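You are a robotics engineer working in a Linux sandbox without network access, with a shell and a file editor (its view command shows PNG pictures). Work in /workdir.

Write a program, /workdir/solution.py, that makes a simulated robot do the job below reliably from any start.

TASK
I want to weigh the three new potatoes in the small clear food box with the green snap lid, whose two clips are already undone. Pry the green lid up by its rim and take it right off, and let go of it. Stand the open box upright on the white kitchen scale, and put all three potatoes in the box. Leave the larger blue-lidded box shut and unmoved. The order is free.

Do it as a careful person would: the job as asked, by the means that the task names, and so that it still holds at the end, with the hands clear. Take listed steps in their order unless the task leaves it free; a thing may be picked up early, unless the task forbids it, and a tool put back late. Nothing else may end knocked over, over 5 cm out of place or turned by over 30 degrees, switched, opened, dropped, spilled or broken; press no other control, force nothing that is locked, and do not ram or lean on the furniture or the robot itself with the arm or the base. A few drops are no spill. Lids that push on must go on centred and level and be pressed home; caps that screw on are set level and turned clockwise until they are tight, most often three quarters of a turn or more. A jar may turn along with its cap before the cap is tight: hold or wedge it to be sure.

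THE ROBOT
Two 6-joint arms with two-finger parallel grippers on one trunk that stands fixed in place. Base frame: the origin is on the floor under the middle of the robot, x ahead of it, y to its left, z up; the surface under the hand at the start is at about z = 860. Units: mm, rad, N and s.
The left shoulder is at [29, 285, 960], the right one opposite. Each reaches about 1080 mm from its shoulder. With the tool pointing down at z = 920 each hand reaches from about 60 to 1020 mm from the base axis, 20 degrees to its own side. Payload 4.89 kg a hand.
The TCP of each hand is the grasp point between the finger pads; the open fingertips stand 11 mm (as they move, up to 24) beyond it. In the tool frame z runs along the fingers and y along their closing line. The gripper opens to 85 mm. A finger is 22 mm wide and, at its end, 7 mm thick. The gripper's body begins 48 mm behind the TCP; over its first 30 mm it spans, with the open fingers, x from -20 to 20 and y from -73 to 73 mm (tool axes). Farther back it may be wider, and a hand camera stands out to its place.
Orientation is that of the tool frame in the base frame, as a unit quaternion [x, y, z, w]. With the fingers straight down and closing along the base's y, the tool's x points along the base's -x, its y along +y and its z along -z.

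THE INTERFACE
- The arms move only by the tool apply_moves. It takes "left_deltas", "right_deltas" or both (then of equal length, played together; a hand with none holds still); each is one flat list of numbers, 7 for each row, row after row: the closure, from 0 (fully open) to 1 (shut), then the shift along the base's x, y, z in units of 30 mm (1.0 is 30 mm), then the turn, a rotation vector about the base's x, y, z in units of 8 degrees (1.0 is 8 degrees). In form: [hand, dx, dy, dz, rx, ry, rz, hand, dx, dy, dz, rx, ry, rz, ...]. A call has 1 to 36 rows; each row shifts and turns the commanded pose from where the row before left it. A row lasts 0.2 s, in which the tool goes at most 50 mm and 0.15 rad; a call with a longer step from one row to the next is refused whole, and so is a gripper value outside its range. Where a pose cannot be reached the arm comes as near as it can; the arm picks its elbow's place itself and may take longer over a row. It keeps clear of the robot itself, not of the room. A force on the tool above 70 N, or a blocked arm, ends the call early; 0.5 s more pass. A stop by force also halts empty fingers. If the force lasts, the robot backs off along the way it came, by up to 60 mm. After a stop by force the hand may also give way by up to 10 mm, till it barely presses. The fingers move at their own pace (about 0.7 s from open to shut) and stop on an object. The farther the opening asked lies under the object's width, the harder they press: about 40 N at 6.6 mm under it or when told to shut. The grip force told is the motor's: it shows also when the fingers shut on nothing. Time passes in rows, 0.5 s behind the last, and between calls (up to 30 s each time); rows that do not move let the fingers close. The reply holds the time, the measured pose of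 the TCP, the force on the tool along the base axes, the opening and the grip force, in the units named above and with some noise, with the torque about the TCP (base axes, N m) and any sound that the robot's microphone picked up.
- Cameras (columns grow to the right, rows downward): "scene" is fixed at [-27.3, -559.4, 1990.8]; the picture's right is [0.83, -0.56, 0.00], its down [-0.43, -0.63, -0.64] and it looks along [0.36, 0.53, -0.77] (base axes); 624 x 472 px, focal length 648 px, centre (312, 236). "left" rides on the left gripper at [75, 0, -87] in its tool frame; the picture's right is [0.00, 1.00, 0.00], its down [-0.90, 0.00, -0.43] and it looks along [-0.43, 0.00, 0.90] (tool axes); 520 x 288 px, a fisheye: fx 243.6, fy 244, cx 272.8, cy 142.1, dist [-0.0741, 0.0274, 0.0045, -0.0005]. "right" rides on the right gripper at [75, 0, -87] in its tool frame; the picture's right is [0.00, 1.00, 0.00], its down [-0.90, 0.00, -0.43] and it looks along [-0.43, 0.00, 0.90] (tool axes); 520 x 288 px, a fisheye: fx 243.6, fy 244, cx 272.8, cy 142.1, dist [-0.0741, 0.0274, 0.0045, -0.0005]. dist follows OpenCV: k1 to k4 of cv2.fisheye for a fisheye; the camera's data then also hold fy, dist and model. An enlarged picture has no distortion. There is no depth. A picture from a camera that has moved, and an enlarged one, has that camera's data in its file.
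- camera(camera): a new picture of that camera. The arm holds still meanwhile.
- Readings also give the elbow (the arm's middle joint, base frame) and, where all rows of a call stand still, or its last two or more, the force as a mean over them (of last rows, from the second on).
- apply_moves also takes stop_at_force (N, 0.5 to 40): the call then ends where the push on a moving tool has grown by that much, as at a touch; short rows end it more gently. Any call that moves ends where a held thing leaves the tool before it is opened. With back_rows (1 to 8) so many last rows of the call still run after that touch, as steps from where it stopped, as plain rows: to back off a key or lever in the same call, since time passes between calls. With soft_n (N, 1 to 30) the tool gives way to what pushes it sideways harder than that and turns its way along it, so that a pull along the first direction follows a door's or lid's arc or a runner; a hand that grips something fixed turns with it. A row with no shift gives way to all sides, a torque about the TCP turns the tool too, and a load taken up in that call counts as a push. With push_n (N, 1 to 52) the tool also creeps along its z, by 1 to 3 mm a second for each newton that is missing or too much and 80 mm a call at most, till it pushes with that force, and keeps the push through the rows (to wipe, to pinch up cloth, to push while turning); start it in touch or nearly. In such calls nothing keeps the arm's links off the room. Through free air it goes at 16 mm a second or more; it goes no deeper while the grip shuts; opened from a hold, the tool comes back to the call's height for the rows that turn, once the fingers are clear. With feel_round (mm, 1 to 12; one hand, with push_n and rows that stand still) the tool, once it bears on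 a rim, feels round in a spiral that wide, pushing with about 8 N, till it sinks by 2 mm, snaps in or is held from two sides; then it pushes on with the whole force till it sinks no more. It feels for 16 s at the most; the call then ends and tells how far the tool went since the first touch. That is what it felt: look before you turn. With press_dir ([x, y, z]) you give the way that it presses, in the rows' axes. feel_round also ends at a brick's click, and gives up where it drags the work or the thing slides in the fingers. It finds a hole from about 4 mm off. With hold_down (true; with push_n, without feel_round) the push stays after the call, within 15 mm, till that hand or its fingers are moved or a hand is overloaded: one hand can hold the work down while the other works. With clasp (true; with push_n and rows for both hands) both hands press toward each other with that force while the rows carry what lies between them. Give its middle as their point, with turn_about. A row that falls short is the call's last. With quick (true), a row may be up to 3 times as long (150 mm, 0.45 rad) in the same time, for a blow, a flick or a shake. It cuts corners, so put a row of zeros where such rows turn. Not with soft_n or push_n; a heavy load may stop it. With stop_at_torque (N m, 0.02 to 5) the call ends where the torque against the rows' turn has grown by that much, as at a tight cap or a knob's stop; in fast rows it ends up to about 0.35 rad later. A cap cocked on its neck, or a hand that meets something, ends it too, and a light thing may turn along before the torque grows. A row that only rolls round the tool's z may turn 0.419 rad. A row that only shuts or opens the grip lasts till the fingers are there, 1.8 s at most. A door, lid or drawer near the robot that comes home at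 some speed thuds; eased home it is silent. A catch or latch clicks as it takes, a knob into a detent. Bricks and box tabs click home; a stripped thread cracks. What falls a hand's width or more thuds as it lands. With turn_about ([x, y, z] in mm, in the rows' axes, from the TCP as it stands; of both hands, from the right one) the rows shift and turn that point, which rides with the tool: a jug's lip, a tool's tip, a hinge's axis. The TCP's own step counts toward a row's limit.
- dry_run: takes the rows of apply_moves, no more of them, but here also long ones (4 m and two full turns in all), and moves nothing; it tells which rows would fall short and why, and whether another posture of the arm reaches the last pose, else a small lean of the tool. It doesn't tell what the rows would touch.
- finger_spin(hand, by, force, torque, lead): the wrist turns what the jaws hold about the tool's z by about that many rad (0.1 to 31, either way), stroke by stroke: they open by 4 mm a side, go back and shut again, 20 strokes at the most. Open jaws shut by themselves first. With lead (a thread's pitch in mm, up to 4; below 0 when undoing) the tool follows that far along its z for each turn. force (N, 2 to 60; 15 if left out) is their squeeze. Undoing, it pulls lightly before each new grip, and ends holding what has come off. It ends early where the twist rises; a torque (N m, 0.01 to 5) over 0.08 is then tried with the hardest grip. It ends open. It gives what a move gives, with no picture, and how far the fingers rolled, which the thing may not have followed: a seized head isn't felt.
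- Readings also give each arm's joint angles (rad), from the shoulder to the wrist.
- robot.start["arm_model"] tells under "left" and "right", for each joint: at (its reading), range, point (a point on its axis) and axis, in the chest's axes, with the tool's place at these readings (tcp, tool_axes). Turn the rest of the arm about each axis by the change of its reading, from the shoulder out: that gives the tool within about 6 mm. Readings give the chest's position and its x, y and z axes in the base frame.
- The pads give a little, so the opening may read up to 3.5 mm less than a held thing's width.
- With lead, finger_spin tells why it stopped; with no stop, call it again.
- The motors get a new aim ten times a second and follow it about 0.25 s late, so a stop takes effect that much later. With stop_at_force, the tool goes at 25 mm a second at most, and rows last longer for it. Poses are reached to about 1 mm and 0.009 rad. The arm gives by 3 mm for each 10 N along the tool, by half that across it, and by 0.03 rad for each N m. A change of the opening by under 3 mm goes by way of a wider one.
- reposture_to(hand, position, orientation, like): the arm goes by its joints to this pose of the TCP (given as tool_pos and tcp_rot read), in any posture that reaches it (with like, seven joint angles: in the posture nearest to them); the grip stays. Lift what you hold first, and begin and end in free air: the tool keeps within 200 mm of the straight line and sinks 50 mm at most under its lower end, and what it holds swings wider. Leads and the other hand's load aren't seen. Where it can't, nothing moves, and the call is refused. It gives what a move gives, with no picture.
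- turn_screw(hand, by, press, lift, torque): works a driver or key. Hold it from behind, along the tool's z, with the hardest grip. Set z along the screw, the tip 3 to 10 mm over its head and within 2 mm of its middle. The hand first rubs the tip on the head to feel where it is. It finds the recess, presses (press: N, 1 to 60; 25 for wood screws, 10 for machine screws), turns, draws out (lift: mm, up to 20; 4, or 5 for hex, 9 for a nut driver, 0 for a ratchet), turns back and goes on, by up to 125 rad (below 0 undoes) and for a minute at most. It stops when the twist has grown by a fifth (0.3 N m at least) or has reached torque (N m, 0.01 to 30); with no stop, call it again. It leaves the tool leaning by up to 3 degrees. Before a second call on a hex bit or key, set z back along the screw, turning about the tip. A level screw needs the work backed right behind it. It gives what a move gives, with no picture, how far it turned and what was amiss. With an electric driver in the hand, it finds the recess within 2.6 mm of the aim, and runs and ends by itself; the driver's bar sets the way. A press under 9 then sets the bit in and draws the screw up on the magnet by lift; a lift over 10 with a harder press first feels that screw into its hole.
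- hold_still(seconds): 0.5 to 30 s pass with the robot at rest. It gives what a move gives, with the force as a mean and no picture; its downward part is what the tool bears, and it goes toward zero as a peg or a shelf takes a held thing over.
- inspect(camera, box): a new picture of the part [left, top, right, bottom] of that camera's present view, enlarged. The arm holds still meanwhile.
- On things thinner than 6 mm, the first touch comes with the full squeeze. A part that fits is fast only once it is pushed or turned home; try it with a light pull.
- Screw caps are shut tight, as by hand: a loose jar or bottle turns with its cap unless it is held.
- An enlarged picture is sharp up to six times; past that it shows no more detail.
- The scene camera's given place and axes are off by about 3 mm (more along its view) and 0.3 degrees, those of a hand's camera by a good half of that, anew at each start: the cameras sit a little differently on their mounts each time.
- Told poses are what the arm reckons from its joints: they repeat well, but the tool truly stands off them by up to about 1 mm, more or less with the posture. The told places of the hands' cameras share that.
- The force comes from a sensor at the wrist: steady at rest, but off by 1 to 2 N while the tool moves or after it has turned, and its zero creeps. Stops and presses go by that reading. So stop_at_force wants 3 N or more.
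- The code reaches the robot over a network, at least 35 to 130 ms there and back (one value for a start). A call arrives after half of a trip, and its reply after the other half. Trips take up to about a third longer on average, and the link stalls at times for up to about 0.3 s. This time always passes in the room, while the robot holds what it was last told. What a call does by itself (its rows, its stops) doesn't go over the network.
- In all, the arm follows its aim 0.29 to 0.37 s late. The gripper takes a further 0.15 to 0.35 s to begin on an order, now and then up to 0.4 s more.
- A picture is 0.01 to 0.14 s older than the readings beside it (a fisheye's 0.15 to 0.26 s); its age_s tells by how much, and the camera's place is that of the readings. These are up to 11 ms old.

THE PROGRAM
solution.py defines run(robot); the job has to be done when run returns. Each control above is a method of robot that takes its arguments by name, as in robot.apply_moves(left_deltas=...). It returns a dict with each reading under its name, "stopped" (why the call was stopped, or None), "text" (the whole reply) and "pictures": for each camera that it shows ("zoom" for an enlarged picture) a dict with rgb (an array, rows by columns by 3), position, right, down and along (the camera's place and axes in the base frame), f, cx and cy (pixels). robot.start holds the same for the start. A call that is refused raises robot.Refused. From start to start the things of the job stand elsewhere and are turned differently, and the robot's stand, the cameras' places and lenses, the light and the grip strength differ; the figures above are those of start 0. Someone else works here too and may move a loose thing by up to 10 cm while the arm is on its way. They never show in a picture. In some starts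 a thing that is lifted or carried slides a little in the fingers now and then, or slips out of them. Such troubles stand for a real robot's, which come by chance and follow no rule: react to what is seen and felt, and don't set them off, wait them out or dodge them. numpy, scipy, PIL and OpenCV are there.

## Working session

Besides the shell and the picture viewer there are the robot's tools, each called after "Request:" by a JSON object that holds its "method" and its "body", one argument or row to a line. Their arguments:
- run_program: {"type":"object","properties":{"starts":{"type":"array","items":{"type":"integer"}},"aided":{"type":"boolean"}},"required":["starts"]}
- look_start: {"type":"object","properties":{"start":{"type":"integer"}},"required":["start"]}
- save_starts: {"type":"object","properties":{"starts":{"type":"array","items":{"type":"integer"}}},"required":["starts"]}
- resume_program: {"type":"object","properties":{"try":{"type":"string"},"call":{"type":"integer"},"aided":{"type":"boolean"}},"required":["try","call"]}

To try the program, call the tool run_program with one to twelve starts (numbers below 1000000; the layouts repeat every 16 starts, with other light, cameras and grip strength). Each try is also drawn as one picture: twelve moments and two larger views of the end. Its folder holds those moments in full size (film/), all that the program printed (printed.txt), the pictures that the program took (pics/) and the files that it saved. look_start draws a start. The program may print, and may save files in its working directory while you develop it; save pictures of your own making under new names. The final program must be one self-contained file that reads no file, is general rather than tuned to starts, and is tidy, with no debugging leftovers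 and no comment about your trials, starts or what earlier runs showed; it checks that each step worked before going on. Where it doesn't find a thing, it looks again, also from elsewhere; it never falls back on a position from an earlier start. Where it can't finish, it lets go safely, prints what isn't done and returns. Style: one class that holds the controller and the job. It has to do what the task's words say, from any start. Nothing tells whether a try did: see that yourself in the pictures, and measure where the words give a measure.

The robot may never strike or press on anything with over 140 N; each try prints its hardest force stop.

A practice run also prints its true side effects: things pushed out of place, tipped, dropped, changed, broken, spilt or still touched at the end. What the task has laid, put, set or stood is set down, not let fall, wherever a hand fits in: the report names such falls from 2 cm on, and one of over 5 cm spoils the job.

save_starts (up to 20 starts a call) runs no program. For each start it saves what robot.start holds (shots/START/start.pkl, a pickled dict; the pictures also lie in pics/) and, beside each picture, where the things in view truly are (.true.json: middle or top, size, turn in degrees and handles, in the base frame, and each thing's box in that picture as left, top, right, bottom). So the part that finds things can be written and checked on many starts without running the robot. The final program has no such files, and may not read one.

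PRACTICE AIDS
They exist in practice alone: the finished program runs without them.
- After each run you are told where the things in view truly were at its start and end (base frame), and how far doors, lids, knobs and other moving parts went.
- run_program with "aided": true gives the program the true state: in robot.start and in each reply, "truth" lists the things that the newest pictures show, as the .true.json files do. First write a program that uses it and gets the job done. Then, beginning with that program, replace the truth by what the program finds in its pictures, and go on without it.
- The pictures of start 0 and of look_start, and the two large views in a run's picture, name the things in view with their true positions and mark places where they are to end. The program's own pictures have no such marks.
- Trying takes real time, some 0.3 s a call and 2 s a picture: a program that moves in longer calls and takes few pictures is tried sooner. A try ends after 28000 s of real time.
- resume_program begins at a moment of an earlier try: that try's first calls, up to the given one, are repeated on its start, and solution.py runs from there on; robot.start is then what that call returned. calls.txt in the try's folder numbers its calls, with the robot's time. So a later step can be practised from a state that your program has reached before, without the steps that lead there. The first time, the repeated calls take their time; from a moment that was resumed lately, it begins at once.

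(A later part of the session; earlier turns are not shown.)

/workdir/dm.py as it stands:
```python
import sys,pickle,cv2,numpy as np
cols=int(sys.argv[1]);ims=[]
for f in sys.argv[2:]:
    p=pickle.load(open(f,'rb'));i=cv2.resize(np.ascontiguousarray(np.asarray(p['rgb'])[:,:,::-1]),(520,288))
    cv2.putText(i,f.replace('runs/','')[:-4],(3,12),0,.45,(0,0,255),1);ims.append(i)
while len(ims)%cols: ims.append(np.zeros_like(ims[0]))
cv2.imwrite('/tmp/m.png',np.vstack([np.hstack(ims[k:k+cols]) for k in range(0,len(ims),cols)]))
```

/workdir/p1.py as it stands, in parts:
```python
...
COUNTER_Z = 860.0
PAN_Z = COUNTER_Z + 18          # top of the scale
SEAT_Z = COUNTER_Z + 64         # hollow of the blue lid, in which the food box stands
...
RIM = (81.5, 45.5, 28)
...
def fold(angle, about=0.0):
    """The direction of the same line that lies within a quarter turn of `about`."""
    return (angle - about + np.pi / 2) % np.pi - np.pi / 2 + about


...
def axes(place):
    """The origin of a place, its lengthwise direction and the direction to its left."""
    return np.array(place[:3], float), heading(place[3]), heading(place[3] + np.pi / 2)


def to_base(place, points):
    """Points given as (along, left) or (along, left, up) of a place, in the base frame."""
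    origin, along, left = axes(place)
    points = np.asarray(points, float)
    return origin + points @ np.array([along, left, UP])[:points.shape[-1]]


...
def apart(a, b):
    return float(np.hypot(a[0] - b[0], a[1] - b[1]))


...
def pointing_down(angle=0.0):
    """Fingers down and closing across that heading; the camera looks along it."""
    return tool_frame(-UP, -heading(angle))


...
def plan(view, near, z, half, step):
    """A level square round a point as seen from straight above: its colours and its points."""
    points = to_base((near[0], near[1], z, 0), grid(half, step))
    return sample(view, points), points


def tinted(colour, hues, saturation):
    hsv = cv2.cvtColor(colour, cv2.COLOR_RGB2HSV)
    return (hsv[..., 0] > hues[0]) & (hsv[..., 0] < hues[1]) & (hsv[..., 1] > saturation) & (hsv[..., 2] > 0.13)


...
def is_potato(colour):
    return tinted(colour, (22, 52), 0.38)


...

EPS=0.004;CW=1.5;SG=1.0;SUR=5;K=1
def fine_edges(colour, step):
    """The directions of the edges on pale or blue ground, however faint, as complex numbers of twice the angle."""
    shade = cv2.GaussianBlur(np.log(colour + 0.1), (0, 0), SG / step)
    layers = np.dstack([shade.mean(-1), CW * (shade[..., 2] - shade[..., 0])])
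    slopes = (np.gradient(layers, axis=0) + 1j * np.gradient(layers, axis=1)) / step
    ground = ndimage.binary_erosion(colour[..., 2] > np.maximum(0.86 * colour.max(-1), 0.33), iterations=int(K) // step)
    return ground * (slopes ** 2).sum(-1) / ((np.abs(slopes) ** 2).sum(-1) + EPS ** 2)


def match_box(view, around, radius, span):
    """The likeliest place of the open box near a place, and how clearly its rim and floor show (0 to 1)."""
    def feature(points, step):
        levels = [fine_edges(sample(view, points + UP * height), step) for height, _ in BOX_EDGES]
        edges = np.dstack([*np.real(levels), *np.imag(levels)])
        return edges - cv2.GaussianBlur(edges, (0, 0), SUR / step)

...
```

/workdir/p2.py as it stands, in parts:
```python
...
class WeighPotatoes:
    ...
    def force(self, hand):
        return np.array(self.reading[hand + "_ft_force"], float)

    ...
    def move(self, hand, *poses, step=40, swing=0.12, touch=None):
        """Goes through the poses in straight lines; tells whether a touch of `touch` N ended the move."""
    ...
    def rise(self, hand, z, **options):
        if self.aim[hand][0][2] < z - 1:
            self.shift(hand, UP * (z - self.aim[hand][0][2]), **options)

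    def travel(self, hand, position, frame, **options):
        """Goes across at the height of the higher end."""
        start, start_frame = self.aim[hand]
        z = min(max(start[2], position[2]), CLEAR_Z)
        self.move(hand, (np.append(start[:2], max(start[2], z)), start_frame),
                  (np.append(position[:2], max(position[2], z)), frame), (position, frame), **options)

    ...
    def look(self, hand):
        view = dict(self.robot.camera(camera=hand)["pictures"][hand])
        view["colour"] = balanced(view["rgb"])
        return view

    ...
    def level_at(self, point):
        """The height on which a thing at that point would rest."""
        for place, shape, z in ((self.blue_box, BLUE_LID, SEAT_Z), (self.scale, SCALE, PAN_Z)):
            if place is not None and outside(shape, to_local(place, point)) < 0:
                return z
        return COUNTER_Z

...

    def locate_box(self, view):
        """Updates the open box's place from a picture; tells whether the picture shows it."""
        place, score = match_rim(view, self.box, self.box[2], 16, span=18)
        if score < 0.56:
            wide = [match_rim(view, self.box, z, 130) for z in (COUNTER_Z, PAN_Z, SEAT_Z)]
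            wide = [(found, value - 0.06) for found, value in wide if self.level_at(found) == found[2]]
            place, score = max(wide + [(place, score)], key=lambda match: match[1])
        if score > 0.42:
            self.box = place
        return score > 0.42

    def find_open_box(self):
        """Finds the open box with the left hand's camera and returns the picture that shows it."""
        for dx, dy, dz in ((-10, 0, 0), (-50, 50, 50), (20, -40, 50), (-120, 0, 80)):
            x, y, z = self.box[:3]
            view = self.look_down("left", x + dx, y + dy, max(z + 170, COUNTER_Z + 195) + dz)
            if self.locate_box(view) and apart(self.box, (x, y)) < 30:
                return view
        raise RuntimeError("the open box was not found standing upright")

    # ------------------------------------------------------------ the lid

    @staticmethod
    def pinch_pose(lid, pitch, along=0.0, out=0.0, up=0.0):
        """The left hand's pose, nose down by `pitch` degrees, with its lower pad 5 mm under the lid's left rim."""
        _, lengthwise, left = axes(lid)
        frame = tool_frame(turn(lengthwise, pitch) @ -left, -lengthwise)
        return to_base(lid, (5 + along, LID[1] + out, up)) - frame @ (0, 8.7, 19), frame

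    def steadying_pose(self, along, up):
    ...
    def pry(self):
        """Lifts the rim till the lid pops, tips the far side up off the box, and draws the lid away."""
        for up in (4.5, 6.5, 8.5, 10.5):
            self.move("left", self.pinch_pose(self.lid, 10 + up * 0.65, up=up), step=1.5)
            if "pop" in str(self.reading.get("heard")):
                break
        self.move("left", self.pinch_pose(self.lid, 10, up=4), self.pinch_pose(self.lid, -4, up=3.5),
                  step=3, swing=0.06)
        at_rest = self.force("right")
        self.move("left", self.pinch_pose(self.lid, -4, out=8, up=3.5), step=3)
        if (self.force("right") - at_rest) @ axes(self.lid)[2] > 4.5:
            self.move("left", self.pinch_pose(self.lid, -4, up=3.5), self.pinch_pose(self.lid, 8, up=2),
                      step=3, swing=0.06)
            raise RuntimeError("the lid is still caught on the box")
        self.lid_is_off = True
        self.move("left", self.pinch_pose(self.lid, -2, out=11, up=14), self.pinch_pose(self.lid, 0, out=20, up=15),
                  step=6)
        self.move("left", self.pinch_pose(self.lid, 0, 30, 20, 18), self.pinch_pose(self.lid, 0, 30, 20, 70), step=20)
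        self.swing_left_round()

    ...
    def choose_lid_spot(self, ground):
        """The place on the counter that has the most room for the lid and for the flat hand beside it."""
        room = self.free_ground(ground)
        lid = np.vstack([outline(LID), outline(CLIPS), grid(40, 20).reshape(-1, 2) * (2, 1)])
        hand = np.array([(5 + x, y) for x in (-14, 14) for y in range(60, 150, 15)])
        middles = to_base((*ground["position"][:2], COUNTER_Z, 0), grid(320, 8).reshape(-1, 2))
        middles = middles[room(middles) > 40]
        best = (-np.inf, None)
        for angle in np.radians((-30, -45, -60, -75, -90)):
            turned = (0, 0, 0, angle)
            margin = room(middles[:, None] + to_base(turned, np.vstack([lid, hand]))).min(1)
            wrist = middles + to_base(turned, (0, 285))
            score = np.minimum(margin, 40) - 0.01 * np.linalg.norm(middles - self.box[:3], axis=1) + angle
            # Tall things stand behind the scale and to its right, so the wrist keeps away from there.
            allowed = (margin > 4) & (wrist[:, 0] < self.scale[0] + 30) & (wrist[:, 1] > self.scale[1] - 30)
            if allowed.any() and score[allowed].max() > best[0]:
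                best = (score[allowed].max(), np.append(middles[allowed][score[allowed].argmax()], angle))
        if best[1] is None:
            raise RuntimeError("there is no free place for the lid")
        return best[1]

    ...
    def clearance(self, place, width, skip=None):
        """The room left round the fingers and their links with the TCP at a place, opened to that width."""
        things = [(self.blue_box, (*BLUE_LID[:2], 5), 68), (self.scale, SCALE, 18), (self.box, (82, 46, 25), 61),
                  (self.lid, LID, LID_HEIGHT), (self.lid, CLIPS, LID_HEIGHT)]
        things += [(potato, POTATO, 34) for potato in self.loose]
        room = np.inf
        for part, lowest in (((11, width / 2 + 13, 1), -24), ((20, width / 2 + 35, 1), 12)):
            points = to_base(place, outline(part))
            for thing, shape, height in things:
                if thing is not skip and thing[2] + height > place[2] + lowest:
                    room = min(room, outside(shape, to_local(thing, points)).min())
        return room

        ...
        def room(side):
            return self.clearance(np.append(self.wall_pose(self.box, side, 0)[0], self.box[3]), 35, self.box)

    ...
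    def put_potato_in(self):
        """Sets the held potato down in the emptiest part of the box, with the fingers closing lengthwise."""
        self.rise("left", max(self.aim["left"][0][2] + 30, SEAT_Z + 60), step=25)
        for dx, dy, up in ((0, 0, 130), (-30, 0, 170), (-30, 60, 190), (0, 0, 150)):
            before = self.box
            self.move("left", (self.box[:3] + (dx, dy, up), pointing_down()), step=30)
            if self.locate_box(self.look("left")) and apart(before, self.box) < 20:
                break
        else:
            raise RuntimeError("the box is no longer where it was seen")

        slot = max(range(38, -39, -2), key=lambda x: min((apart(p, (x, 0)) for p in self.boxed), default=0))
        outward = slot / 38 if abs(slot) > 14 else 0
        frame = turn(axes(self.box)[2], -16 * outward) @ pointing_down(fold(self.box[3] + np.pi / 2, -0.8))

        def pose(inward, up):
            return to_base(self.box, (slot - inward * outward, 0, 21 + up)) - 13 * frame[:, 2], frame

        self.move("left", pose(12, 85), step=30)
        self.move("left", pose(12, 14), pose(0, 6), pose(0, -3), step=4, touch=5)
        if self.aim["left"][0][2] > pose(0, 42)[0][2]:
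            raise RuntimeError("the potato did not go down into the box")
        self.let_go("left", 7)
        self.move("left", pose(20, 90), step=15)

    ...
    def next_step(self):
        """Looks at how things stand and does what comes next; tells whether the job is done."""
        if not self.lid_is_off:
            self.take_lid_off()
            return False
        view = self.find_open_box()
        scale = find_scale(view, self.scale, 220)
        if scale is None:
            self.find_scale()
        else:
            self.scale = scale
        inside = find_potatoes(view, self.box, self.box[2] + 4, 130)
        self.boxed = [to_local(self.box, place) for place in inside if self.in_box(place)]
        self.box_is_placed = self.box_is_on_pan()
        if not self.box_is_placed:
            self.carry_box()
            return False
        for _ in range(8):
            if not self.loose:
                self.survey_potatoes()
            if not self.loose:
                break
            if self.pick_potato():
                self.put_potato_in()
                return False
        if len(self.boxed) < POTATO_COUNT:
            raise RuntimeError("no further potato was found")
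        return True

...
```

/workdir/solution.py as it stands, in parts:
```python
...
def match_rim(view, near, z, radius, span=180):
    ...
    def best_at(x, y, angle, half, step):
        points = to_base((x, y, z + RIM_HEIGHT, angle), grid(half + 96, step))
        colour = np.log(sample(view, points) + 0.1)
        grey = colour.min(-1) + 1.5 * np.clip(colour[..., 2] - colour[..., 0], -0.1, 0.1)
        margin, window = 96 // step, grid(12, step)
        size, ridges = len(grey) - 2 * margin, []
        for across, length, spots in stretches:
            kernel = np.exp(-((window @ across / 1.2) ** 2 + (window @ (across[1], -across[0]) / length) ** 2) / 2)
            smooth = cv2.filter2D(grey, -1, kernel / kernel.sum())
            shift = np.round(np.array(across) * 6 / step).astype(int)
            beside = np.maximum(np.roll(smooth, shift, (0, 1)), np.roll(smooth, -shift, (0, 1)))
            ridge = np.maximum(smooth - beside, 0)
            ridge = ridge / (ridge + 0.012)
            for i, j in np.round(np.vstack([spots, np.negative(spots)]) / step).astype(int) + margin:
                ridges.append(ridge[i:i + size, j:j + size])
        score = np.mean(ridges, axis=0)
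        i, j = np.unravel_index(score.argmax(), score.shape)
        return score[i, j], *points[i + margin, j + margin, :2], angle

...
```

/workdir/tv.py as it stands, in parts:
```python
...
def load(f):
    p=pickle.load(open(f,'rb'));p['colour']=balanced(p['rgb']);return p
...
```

```bash
cd /workdir && for s in 17 18 19 20 21 22 23 29 30; do echo -n "$s: "; grep -E "take_up" runs/025_start$s/log.txt | awk '{printf "%s w%s | ", $5,$9}'; echo -n " rel "; grep -E "put_potato_in mv|carry_box mv" runs/025_start$s/log.txt | grep changed | awk '{printf "%s w%s | ", $5,$9}'; echo; done; ls runs/025_start18; cat runs/025_start18/printed.txt
```

```text
17: 417,-137,987 w7.1 | 288,-4.3,890 w39.3 | 294,224,890 w39.3 | 251,-100,891 w40.5 | 287,225,890 w39.3 |  rel 586,85,942 w7.1 | 616,48,913 w38.4 | 547,42,914 w40.0 | 572,46,929 w39.3 | 
18: 450,-243,987 w7.1 | 429,156,890 w38.8 | 274,81,890 w40.0 | 272,226,890 w39.3 |  rel 640,0.6,941 w7.1 | 675,42,914 w38.8 | 609,42,914 w40.0 | 646,41,931 w39.3 | 
19: 498,-139,986 w7.1 | 461,189,891 w39.7 | 407,301,890 w39.3 | 348,-71,890 w41.2 |  rel 689,110,937 w7.1 | 721,156,913 w38.9 | 653,151,913 w38.9 | 677,151,934 w40.7 | 
20: 500,-58,987 w7.2 | 435,254,890 w39.2 | 329,252,890 w38.9 | 355,-69,890 w46.8 |  rel 689,188,942 w7.2 | 723,147,914 w39.2 | 657,147,914 w38.9 | 691,145,932 w46.8 | 
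21: 400,-107,986 w7.2 | 409,251,890 w40.5 | 299,132,891 w48.8 | 314,272,890 w39.1 |  rel 592,130,936 w6.8 | 622,85,913 w40.5 | 557,93,915 w48.8 | 581,92,935 w38.4 | 
22: 501,-108,986 w7.2 | 493,160,891 w41.2 | 332,121,890 w38.0 | 435,376,890 w39.2 |  rel 694,139,941 w7.2 | 726,98,912 w40.9 | 662,99,914 w38.0 | 697,97,927 w39.2 | 
23: 497,-142,987 w7.2 | 509,321,891 w39.2 | 424,159,890 w40.4 | 324,197,890 w48.0 |  rel 687,108,942 w7.2 | 719,146,913 w39.2 | 652,146,914 w40.0 | 681,148,929 w46.4 | 
29: 501,-158,987 w7.2 | 634,-130,890 w37.6 | 441,-7.6,890 w40.0 | 411,192,891 w39.2 |  rel 690,90,942 w7.2 | 722,54,913 w37.6 | 683,48,926 w39.2 | 
30: 499,-244,986 w7.0 | 516,162,889 w38.7 | 441,199,890 w38.4 | 374,34,891 w40.3 |  rel 688,1.2,941 w7.0 | 723,40,912 w38.7 | 658,43,913 w38.4 | 690,40,930 w40.3 | 
calls.txt
d00_find_closed_box.pkl
d01_find_closed_box.pkl
d02_take_lid_off.pkl
d03_find_scale.pkl
d04_steady_box.pkl
d05_steady_box.pkl
d06_steady_box.pkl
d07_lay_lid_down.pkl
d08_find_open_box.pkl
d09_carry_box.pkl
d10_carry_box.pkl
d11_carry_box.pkl
d12_find_open_box.pkl
d13_sight_potato.pkl
d14_sight_potato.pkl
d15_sight_potato.pkl
d16_put_potato_in.pkl
d17_find_open_box.pkl
d18_sight_potato.pkl
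d19_sight_potato.pkl
d20_sight_potato.pkl
d21_put_potato_in.pkl
d22_find_open_box.pkl
d23_sight_potato.pkl
d24_sight_potato.pkl
d25_sight_potato.pkl
d26_put_potato_in.pkl
d27_find_open_box.pkl
d28_survey_potatoes.pkl
film
film.png
log.txt
pics
printed.txt
solution.py
Done: the lid is off, and the box stands on the scale with the three potatoes in it.
```

```bash
cd /workdir && grep -E "^ +find_scale|potato_grip|potatoes_in" runs/025_start21/log.txt | cut -c5-100 | head -30 | paste -sd' '; echo; grep -E "potato_grip|potatoes_in" runs/025_start23/log.txt | cut -c5-100 | tail -7| paste -sd' '; d=runs/025_start; python3 dm.py 3 ${d}21/d07*.pkl ${d}21/d10*.pkl ${d}21/d19*.pkl ${d}23/d23*.pkl ${d}23/d24*.pkl ${d}19/d11*.pkl
```

```text
 potatoes_in ([300,132,860,50])  find_scale [570,96,860,0]  potatoes_in ([409,251,860,36])  potatoes_in ([298,133,860,28] [313,271,860,41] [408,252,860,24])  potatoes_in ()  find_scale [575,97,860,-2]  find_scale [573,97,860,-1]  find_scale [572,91,860,-4]  find_scale [572,96,860,-1]  potatoes_in ([299,133,860,30] [313,271,860,39] [409,252,860,26])  potato_grip ([409,252,890,26] 64.00)  potatoes_in ([313,270,860,32] [409,251,860,28])  potato_grip ([409,251,890,28] 64.00)  potatoes_in ([313,271,860,28] [410,251,860,27])  find_scale [572,96,860,-2]  potatoes_in ([297,131,860,30] [313,271,860,42])  potato_grip ([297,131,890,72] 70.69)  potatoes_in ([299,131,860,33] [314,271,860,54])  potato_grip ([299,131,890,69] 69.88)  potatoes_in ([299,131,860,40] [312,268,860,67])  find_scale [572,96,860,-1]  potatoes_in ([313,271,860,44])  potato_grip ([313,271,890,44] 64.00)  potatoes_in ([314,270,860,39])  potato_grip ([314,270,890,39] 64.00)  potatoes_in ([315,270,860,38])  find_scale [572,96,860,-1]  potatoes_in ()

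 potatoes_in ([325,197,860,-20] [424,161,860,24])  potatoes_in ([324,195,860,2])  potato_grip ([324,195,890,2] 64.00)  potatoes_in ([328,194,860,30])  potato_grip ([328,194,890,30] 64.00)  potatoes_in ([324,197,860,-4])  potatoes_in ()
```

View /tmp/m.png

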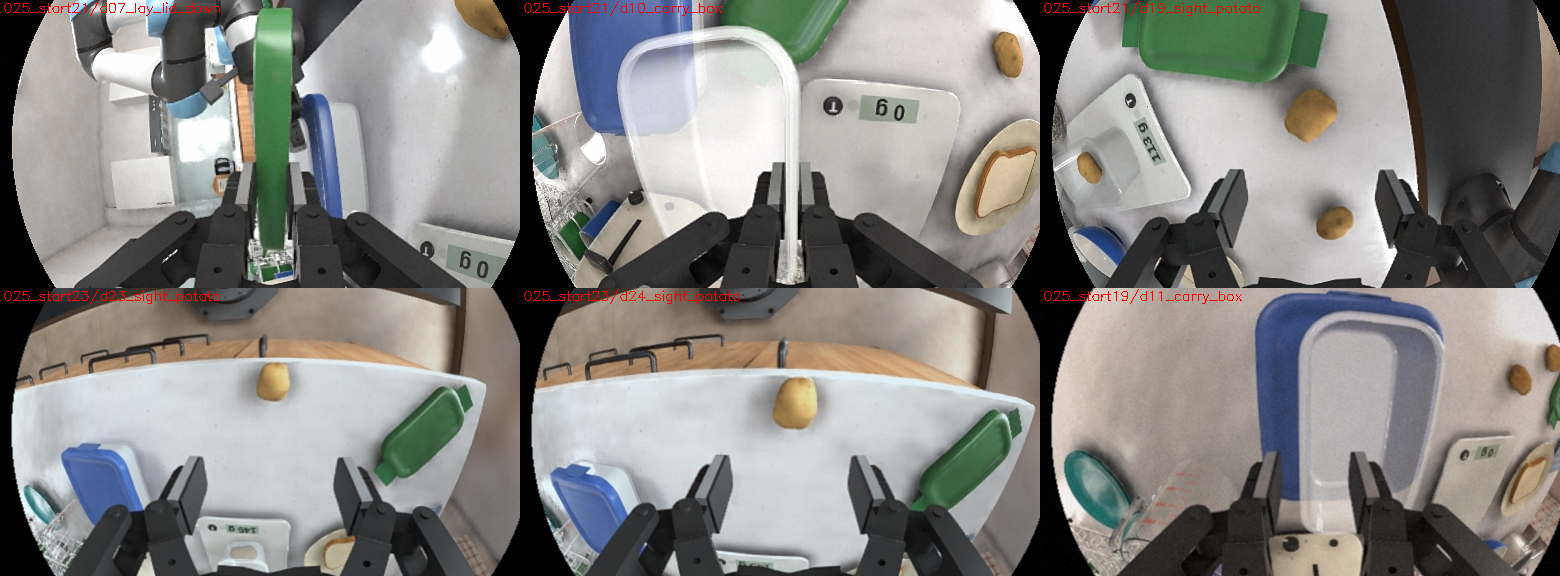

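```bash
cd /workdir && python3 - <<'E'
s=open('p1.py').read()
s=s.replace("EPS=0.004;CW=1.5;SG=1.0;SUR=5;K=1\n","").replace("SG / step","1 / step").replace("CW *","2.5 *").replace("int(K) // step","4 // step").replace("EPS ** 2","0.002 ** 2").replace("SUR / step","6 / step")
open('p1.py','w').write(s)
E
cat > t6.py <<'E'
import glob
from p1 import *
from tv import load
ims=[]
for f in ['runs/025_start23/d24_sight_potato.pkl','runs/025_start23/d25_sight_potato.pkl']+sorted(glob.glob('runs/025_start29/d1[345]_sight*'))+sorted(glob.glob('runs/025_start18/d2[345]_sight*')):
    p=load(f);d=np.array(p['down']);a=np.array(p['along']);tcp=np.array(p['position'])+75*(0.9*d+.43*a)+87*(-.43*d+.9*a)
    c,_=plan(p,tcp,877,48,.6);h=cv2.cvtColor(c,cv2.COLOR_RGB2HSV)
    m=np.dstack([tinted(c,(22,52),.38),tinted(c,(22,58),.3),tinted(c,(22,62),.22)])
    ims.append(np.vstack([np.clip(c[...,::-1]*200,0,255),m*255]))
cv2.imwrite('/tmp/m.png',np.hstack(ims).astype(np.uint8))
E
python3 t6.py
```

```text
(no output)
```

View /tmp/m.png

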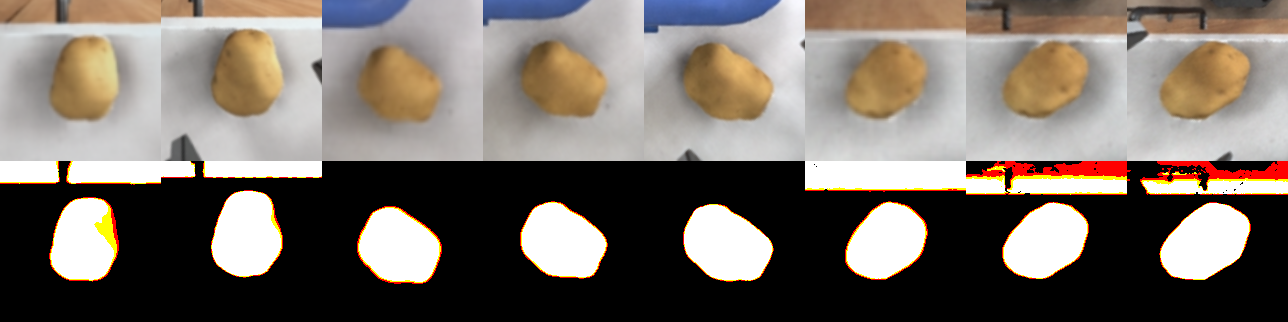

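```bash
cd /workdir && python3 - <<'E'
s=open('p1.py').read()
s=s.replace('''    return tinted(colour, (22, 52), 0.38)
''','''    """Ochre, together with the paler highlights next to it."""
    return tinted(colour, (22, 58), 0.27) & ndimage.binary_dilation(tinted(colour, (22, 52), 0.4), iterations=5)
''')
open('p1.py','w').write(s)
s=open('p2.py').read()
a=s.index('    def locate_box');b=s.index('    # ------------------------------------------------------------ the lid')
s=s[:a]+'''    def locate_box(self, view):
        """Updates the open box's place from a picture; tells whether the picture shows it."""
        matches = []
        for z in sorted((COUNTER_Z, PAN_Z, SEAT_Z), key=lambda z: z != self.box[2]):
            place, score = match_box(view, (*self.box[:2], z, 0), 130, 90)
            if self.level_at(place) == z:
                matches.append((score, place))
                if score > 0.22:
                    break
        score, place = max(matches, key=lambda match: match[0], default=(0, None))
        if score > 0.165:
            self.box = place
        return score > 0.165

    def across_box(self):
        """Fingers down and closing along the length of the box."""
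        return pointing_down(fold(self.box[3] + np.pi / 2, -0.8))

    def find_open_box(self):
        """Finds the open box from where the left fingers don't hide it; returns the picture that shows it."""
        for ahead, aside, up in ((50, 0, 170), (50, 50, 200), (40, -40, 230), (50, 0, 180)):
            before, frame = self.box, self.across_box()
            self.travel("left", before[:3] + frame @ (-ahead, aside, -up), frame, step=30)
            view = self.look("left")
            if self.locate_box(view) and apart(self.box, before) < 30:
                return view
        raise RuntimeError("the open box was not found standing upright")

'''+s[b:]
a=s.index('        self.move("left", self.pinch_pose(self.lid, 10, up=4), self.pinch_pose(self.lid, -4');b=s.index('        self.move("left", self.pinch_pose(self.lid, 0, 30, 20, 18)')
s=s[:a]+'''        self.move("left", self.pinch_pose(self.lid, 10, up=4), step=3)
        for pitch in (-7, -10.5):
            self.move("left", self.pinch_pose(self.lid, pitch, up=4), step=3, swing=0.06)
            at_rest = self.force("right")
            self.move("left", self.pinch_pose(self.lid, pitch, out=8, up=4), step=3)
            if (self.force("right") - at_rest) @ axes(self.lid)[2] < 4.5:
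                break
            self.move("left", self.pinch_pose(self.lid, pitch, up=4), step=3)
        else:
            self.move("left", self.pinch_pose(self.lid, 8, up=2), step=3, swing=0.06)
            raise RuntimeError("the lid is still caught on the box")
        self.lid_is_off = True
        self.move("left", self.pinch_pose(self.lid, -3, out=11, up=14), self.pinch_pose(self.lid, 0, out=20, up=15),
                  step=6)
'''+s[b:]
a=s.index('        self.rise("left", max(self.aim["left"][0][2] + 30, SEAT_Z + 60), step=25)');b=s.index('        slot = max(')
s=s[:a]+'''        self.find_open_box()
'''+s[b:]
s=s.replace("@ pointing_down(fold(self.box[3] + np.pi / 2, -0.8))\n\n        def pose","@ self.across_box()\n\n        def pose")
s=s.replace('''        hand = np.array([(5 + x, y) for x in (-14, 14) for y in range(60, 150, 15)])
''','''        fingers = np.array([(5 + x, y) for x in (-14, 14) for y in range(60, 135, 15)])
        links = np.array([(5 + x, y) for x in (-20, 0, 20) for y in range(135, 200, 15)])
''').replace("np.vstack([lid, hand])","np.vstack([lid, fingers])").replace('''+ angle
            # Tall''','''+ angle
            score += 1.5 * np.minimum(room(middles[:, None] + to_base(turned, links)).min(1), 12)
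            # Tall''').replace("(self.box, (82, 46, 25), 61)","(self.box, RIM, 61)")
open('p2.py','w').write(s)
E
sed -i 's/match_rim/match_box/' dev.py; cat p1.py p2.py dev.py > solution.py; python3 tv.py p | cut -c1-200; cat t3.py
```

```text
pot survey_l     38 miss [] mean [-1.5   0.95 -5.84] sd [ 1.84  2.24 10.3 ] min [ -5.01  -3.21 -37.44] max [ 1.39  6.71 13.03] t 0.04
   FP 0 []
pot survey_r     24 miss [] mean [-0.4  -0.36 -2.63] sd [ 2.07  3.54 27.12] min [ -4.43  -7.1  -62.87] max [ 3.52  7.29 48.72] t 0.06
   FP 0 []
pot scale        6 miss [] mean [-0.34 -0.85 -5.07] sd [ 1.87  1.48 11.7 ] min [ -2.43  -2.73 -18.26] max [ 3.11  1.47 16.83] t 0.23
   FP 1 [('1/d02_s', [906.0, -115.0])]
pot laid         26 miss [] mean [-1.36 -0.14 -6.34] sd [1.8  1.43 8.89] min [ -4.1   -2.76 -30.5 ] max [ 2.26  2.35 11.12] t 0.04
   FP 0 []
pot pots         53 miss [] mean [-2.65 -0.18 -6.  ] sd [1.99 1.84 7.77] min [ -6.42  -3.11 -24.75] max [ 0.9   3.81 10.83] t 0.07
   FP 0 []
pot pot110       28 miss [] mean [-0.98  0.05 -5.49] sd [1.89 1.88 7.55] min [ -4.44  -3.84 -15.12] max [ 2.07  4.32 11.07] t 0.1
   FP 1 [('5/d42_p', [686.0, 76.0])]
pot pot50        28 miss [] mean [-0.72  0.05 -5.48] sd [1.92 1.89 6.83] min [ -5.07  -2.68 -18.15] max [ 2.19  4.17 11.28] t 0.1
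   FP 2 [('5/d35_p', [705.0, 60.0]), ('0/d35_p', [777.0, 140.0])]
pot inbox        54 miss [] mean [-0.96 -0.21 -5.17] sd [ 1.85  1.91 11.73] min [ -5.2   -3.26 -27.32] max [ 2.4   4.57 17.11] t 0.05
   FP 0 []
exec(open('p1.py').read()+open('p2.py').read())
from tv import load,th,files
import pickle,types,time
ims=[]
for f in files('survey_l'):
    p=load(f);J=WeighPotatoes(types.SimpleNamespace(start=pickle.load(open('shots/0/start.pkl','rb'))))
    c=th(p,'food box')[0]['centre'];J.box=np.array([c[0],c[1],924,0.]);J.blue_box=J.box.copy();s=th(load(f.replace('d00_survey_l','d02_scale')),'kitchen scale')[0]['centre'];J.scale=np.array([s[0],s[1],860,0.])
    J.note_potatoes(p);t=time.time();sp=J.choose_lid_spot(p);room=J.free_ground(p)
    pts=to_base(sp,np.vstack([outline(LID),outline(CLIPS)]));print(f[9:16],(sp-J.box).round(2),room(pts).min().round(),round(time.time()-t,2))
    col,P=plan(p,p['position'],860,400,2);im=np.clip(col*170,0,255).astype(np.uint8)[:,:,::-1].copy();im[...,2][room(P)<1]=255
    for q in np.vstack([pts,to_base(sp,[(5,y) for y in range(60,290,10)])]): cv2.circle(im,tuple(((q-P[0,0])[1::-1]/2).astype(int).tolist()),1,(255,0,0))
    ims.append(im[100:])
cv2.imwrite('/tmp/m.png',np.vstack([np.hstack(ims[k:k+4]) for k in(0,4,9)]))
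```

```bash
cd /workdir && python3 - <<'E'
s=open('p2.py').read()
s=s.replace('''        for ahead, aside, up in ((50, 0, 170)''','''        self.rise("left", SEAT_Z + 70, step=25)
        for ahead, aside, up in ((50, 0, 170)''').replace('''self.travel("left", before[:3] + frame @''','''self.move("left", (before[:3] + frame @''').replace("(-ahead, aside, -up), frame, step=30)","(-ahead, aside, -up), frame), step=30)")
open('p2.py','w').write(s)
E
cat p1.py p2.py dev.py > solution.py; python3 t3.py
```

```text
start5/ [-72.2  164.2  -64.    -0.52] 12.0 0.09
start0/ [-103.7   356.1   -64.     -1.31] 41.0 0.11
start1/ [-79.2  268.2  -64.    -0.52] 25.0 0.09
start10 [-47.7  477.1  -64.    -0.52] 42.0 0.11
start11 [-102.8   308.    -64.     -0.79] 11.0 0.09
start12 [-118.4   540.1   -64.     -1.57] 42.0 0.11
start13 [-47.1  507.2  -64.    -0.52] 42.0 0.11
start2/ [-47.2  491.5  -64.    -0.52] 38.0 0.11
start4/ [-55.3  485.3  -64.    -0.52] 41.0 0.12
start6/ [-119.8   395.8   -64.     -1.31] 25.0 0.1
start7/ [-111.1   516.4   -64.     -1.31] 44.0 0.1
start8/ [ -7.3  459.7  -64.    -0.79] 24.0 0.1
start9/ [-79.9  276.6  -64.    -0.52] 28.0 0.1
```

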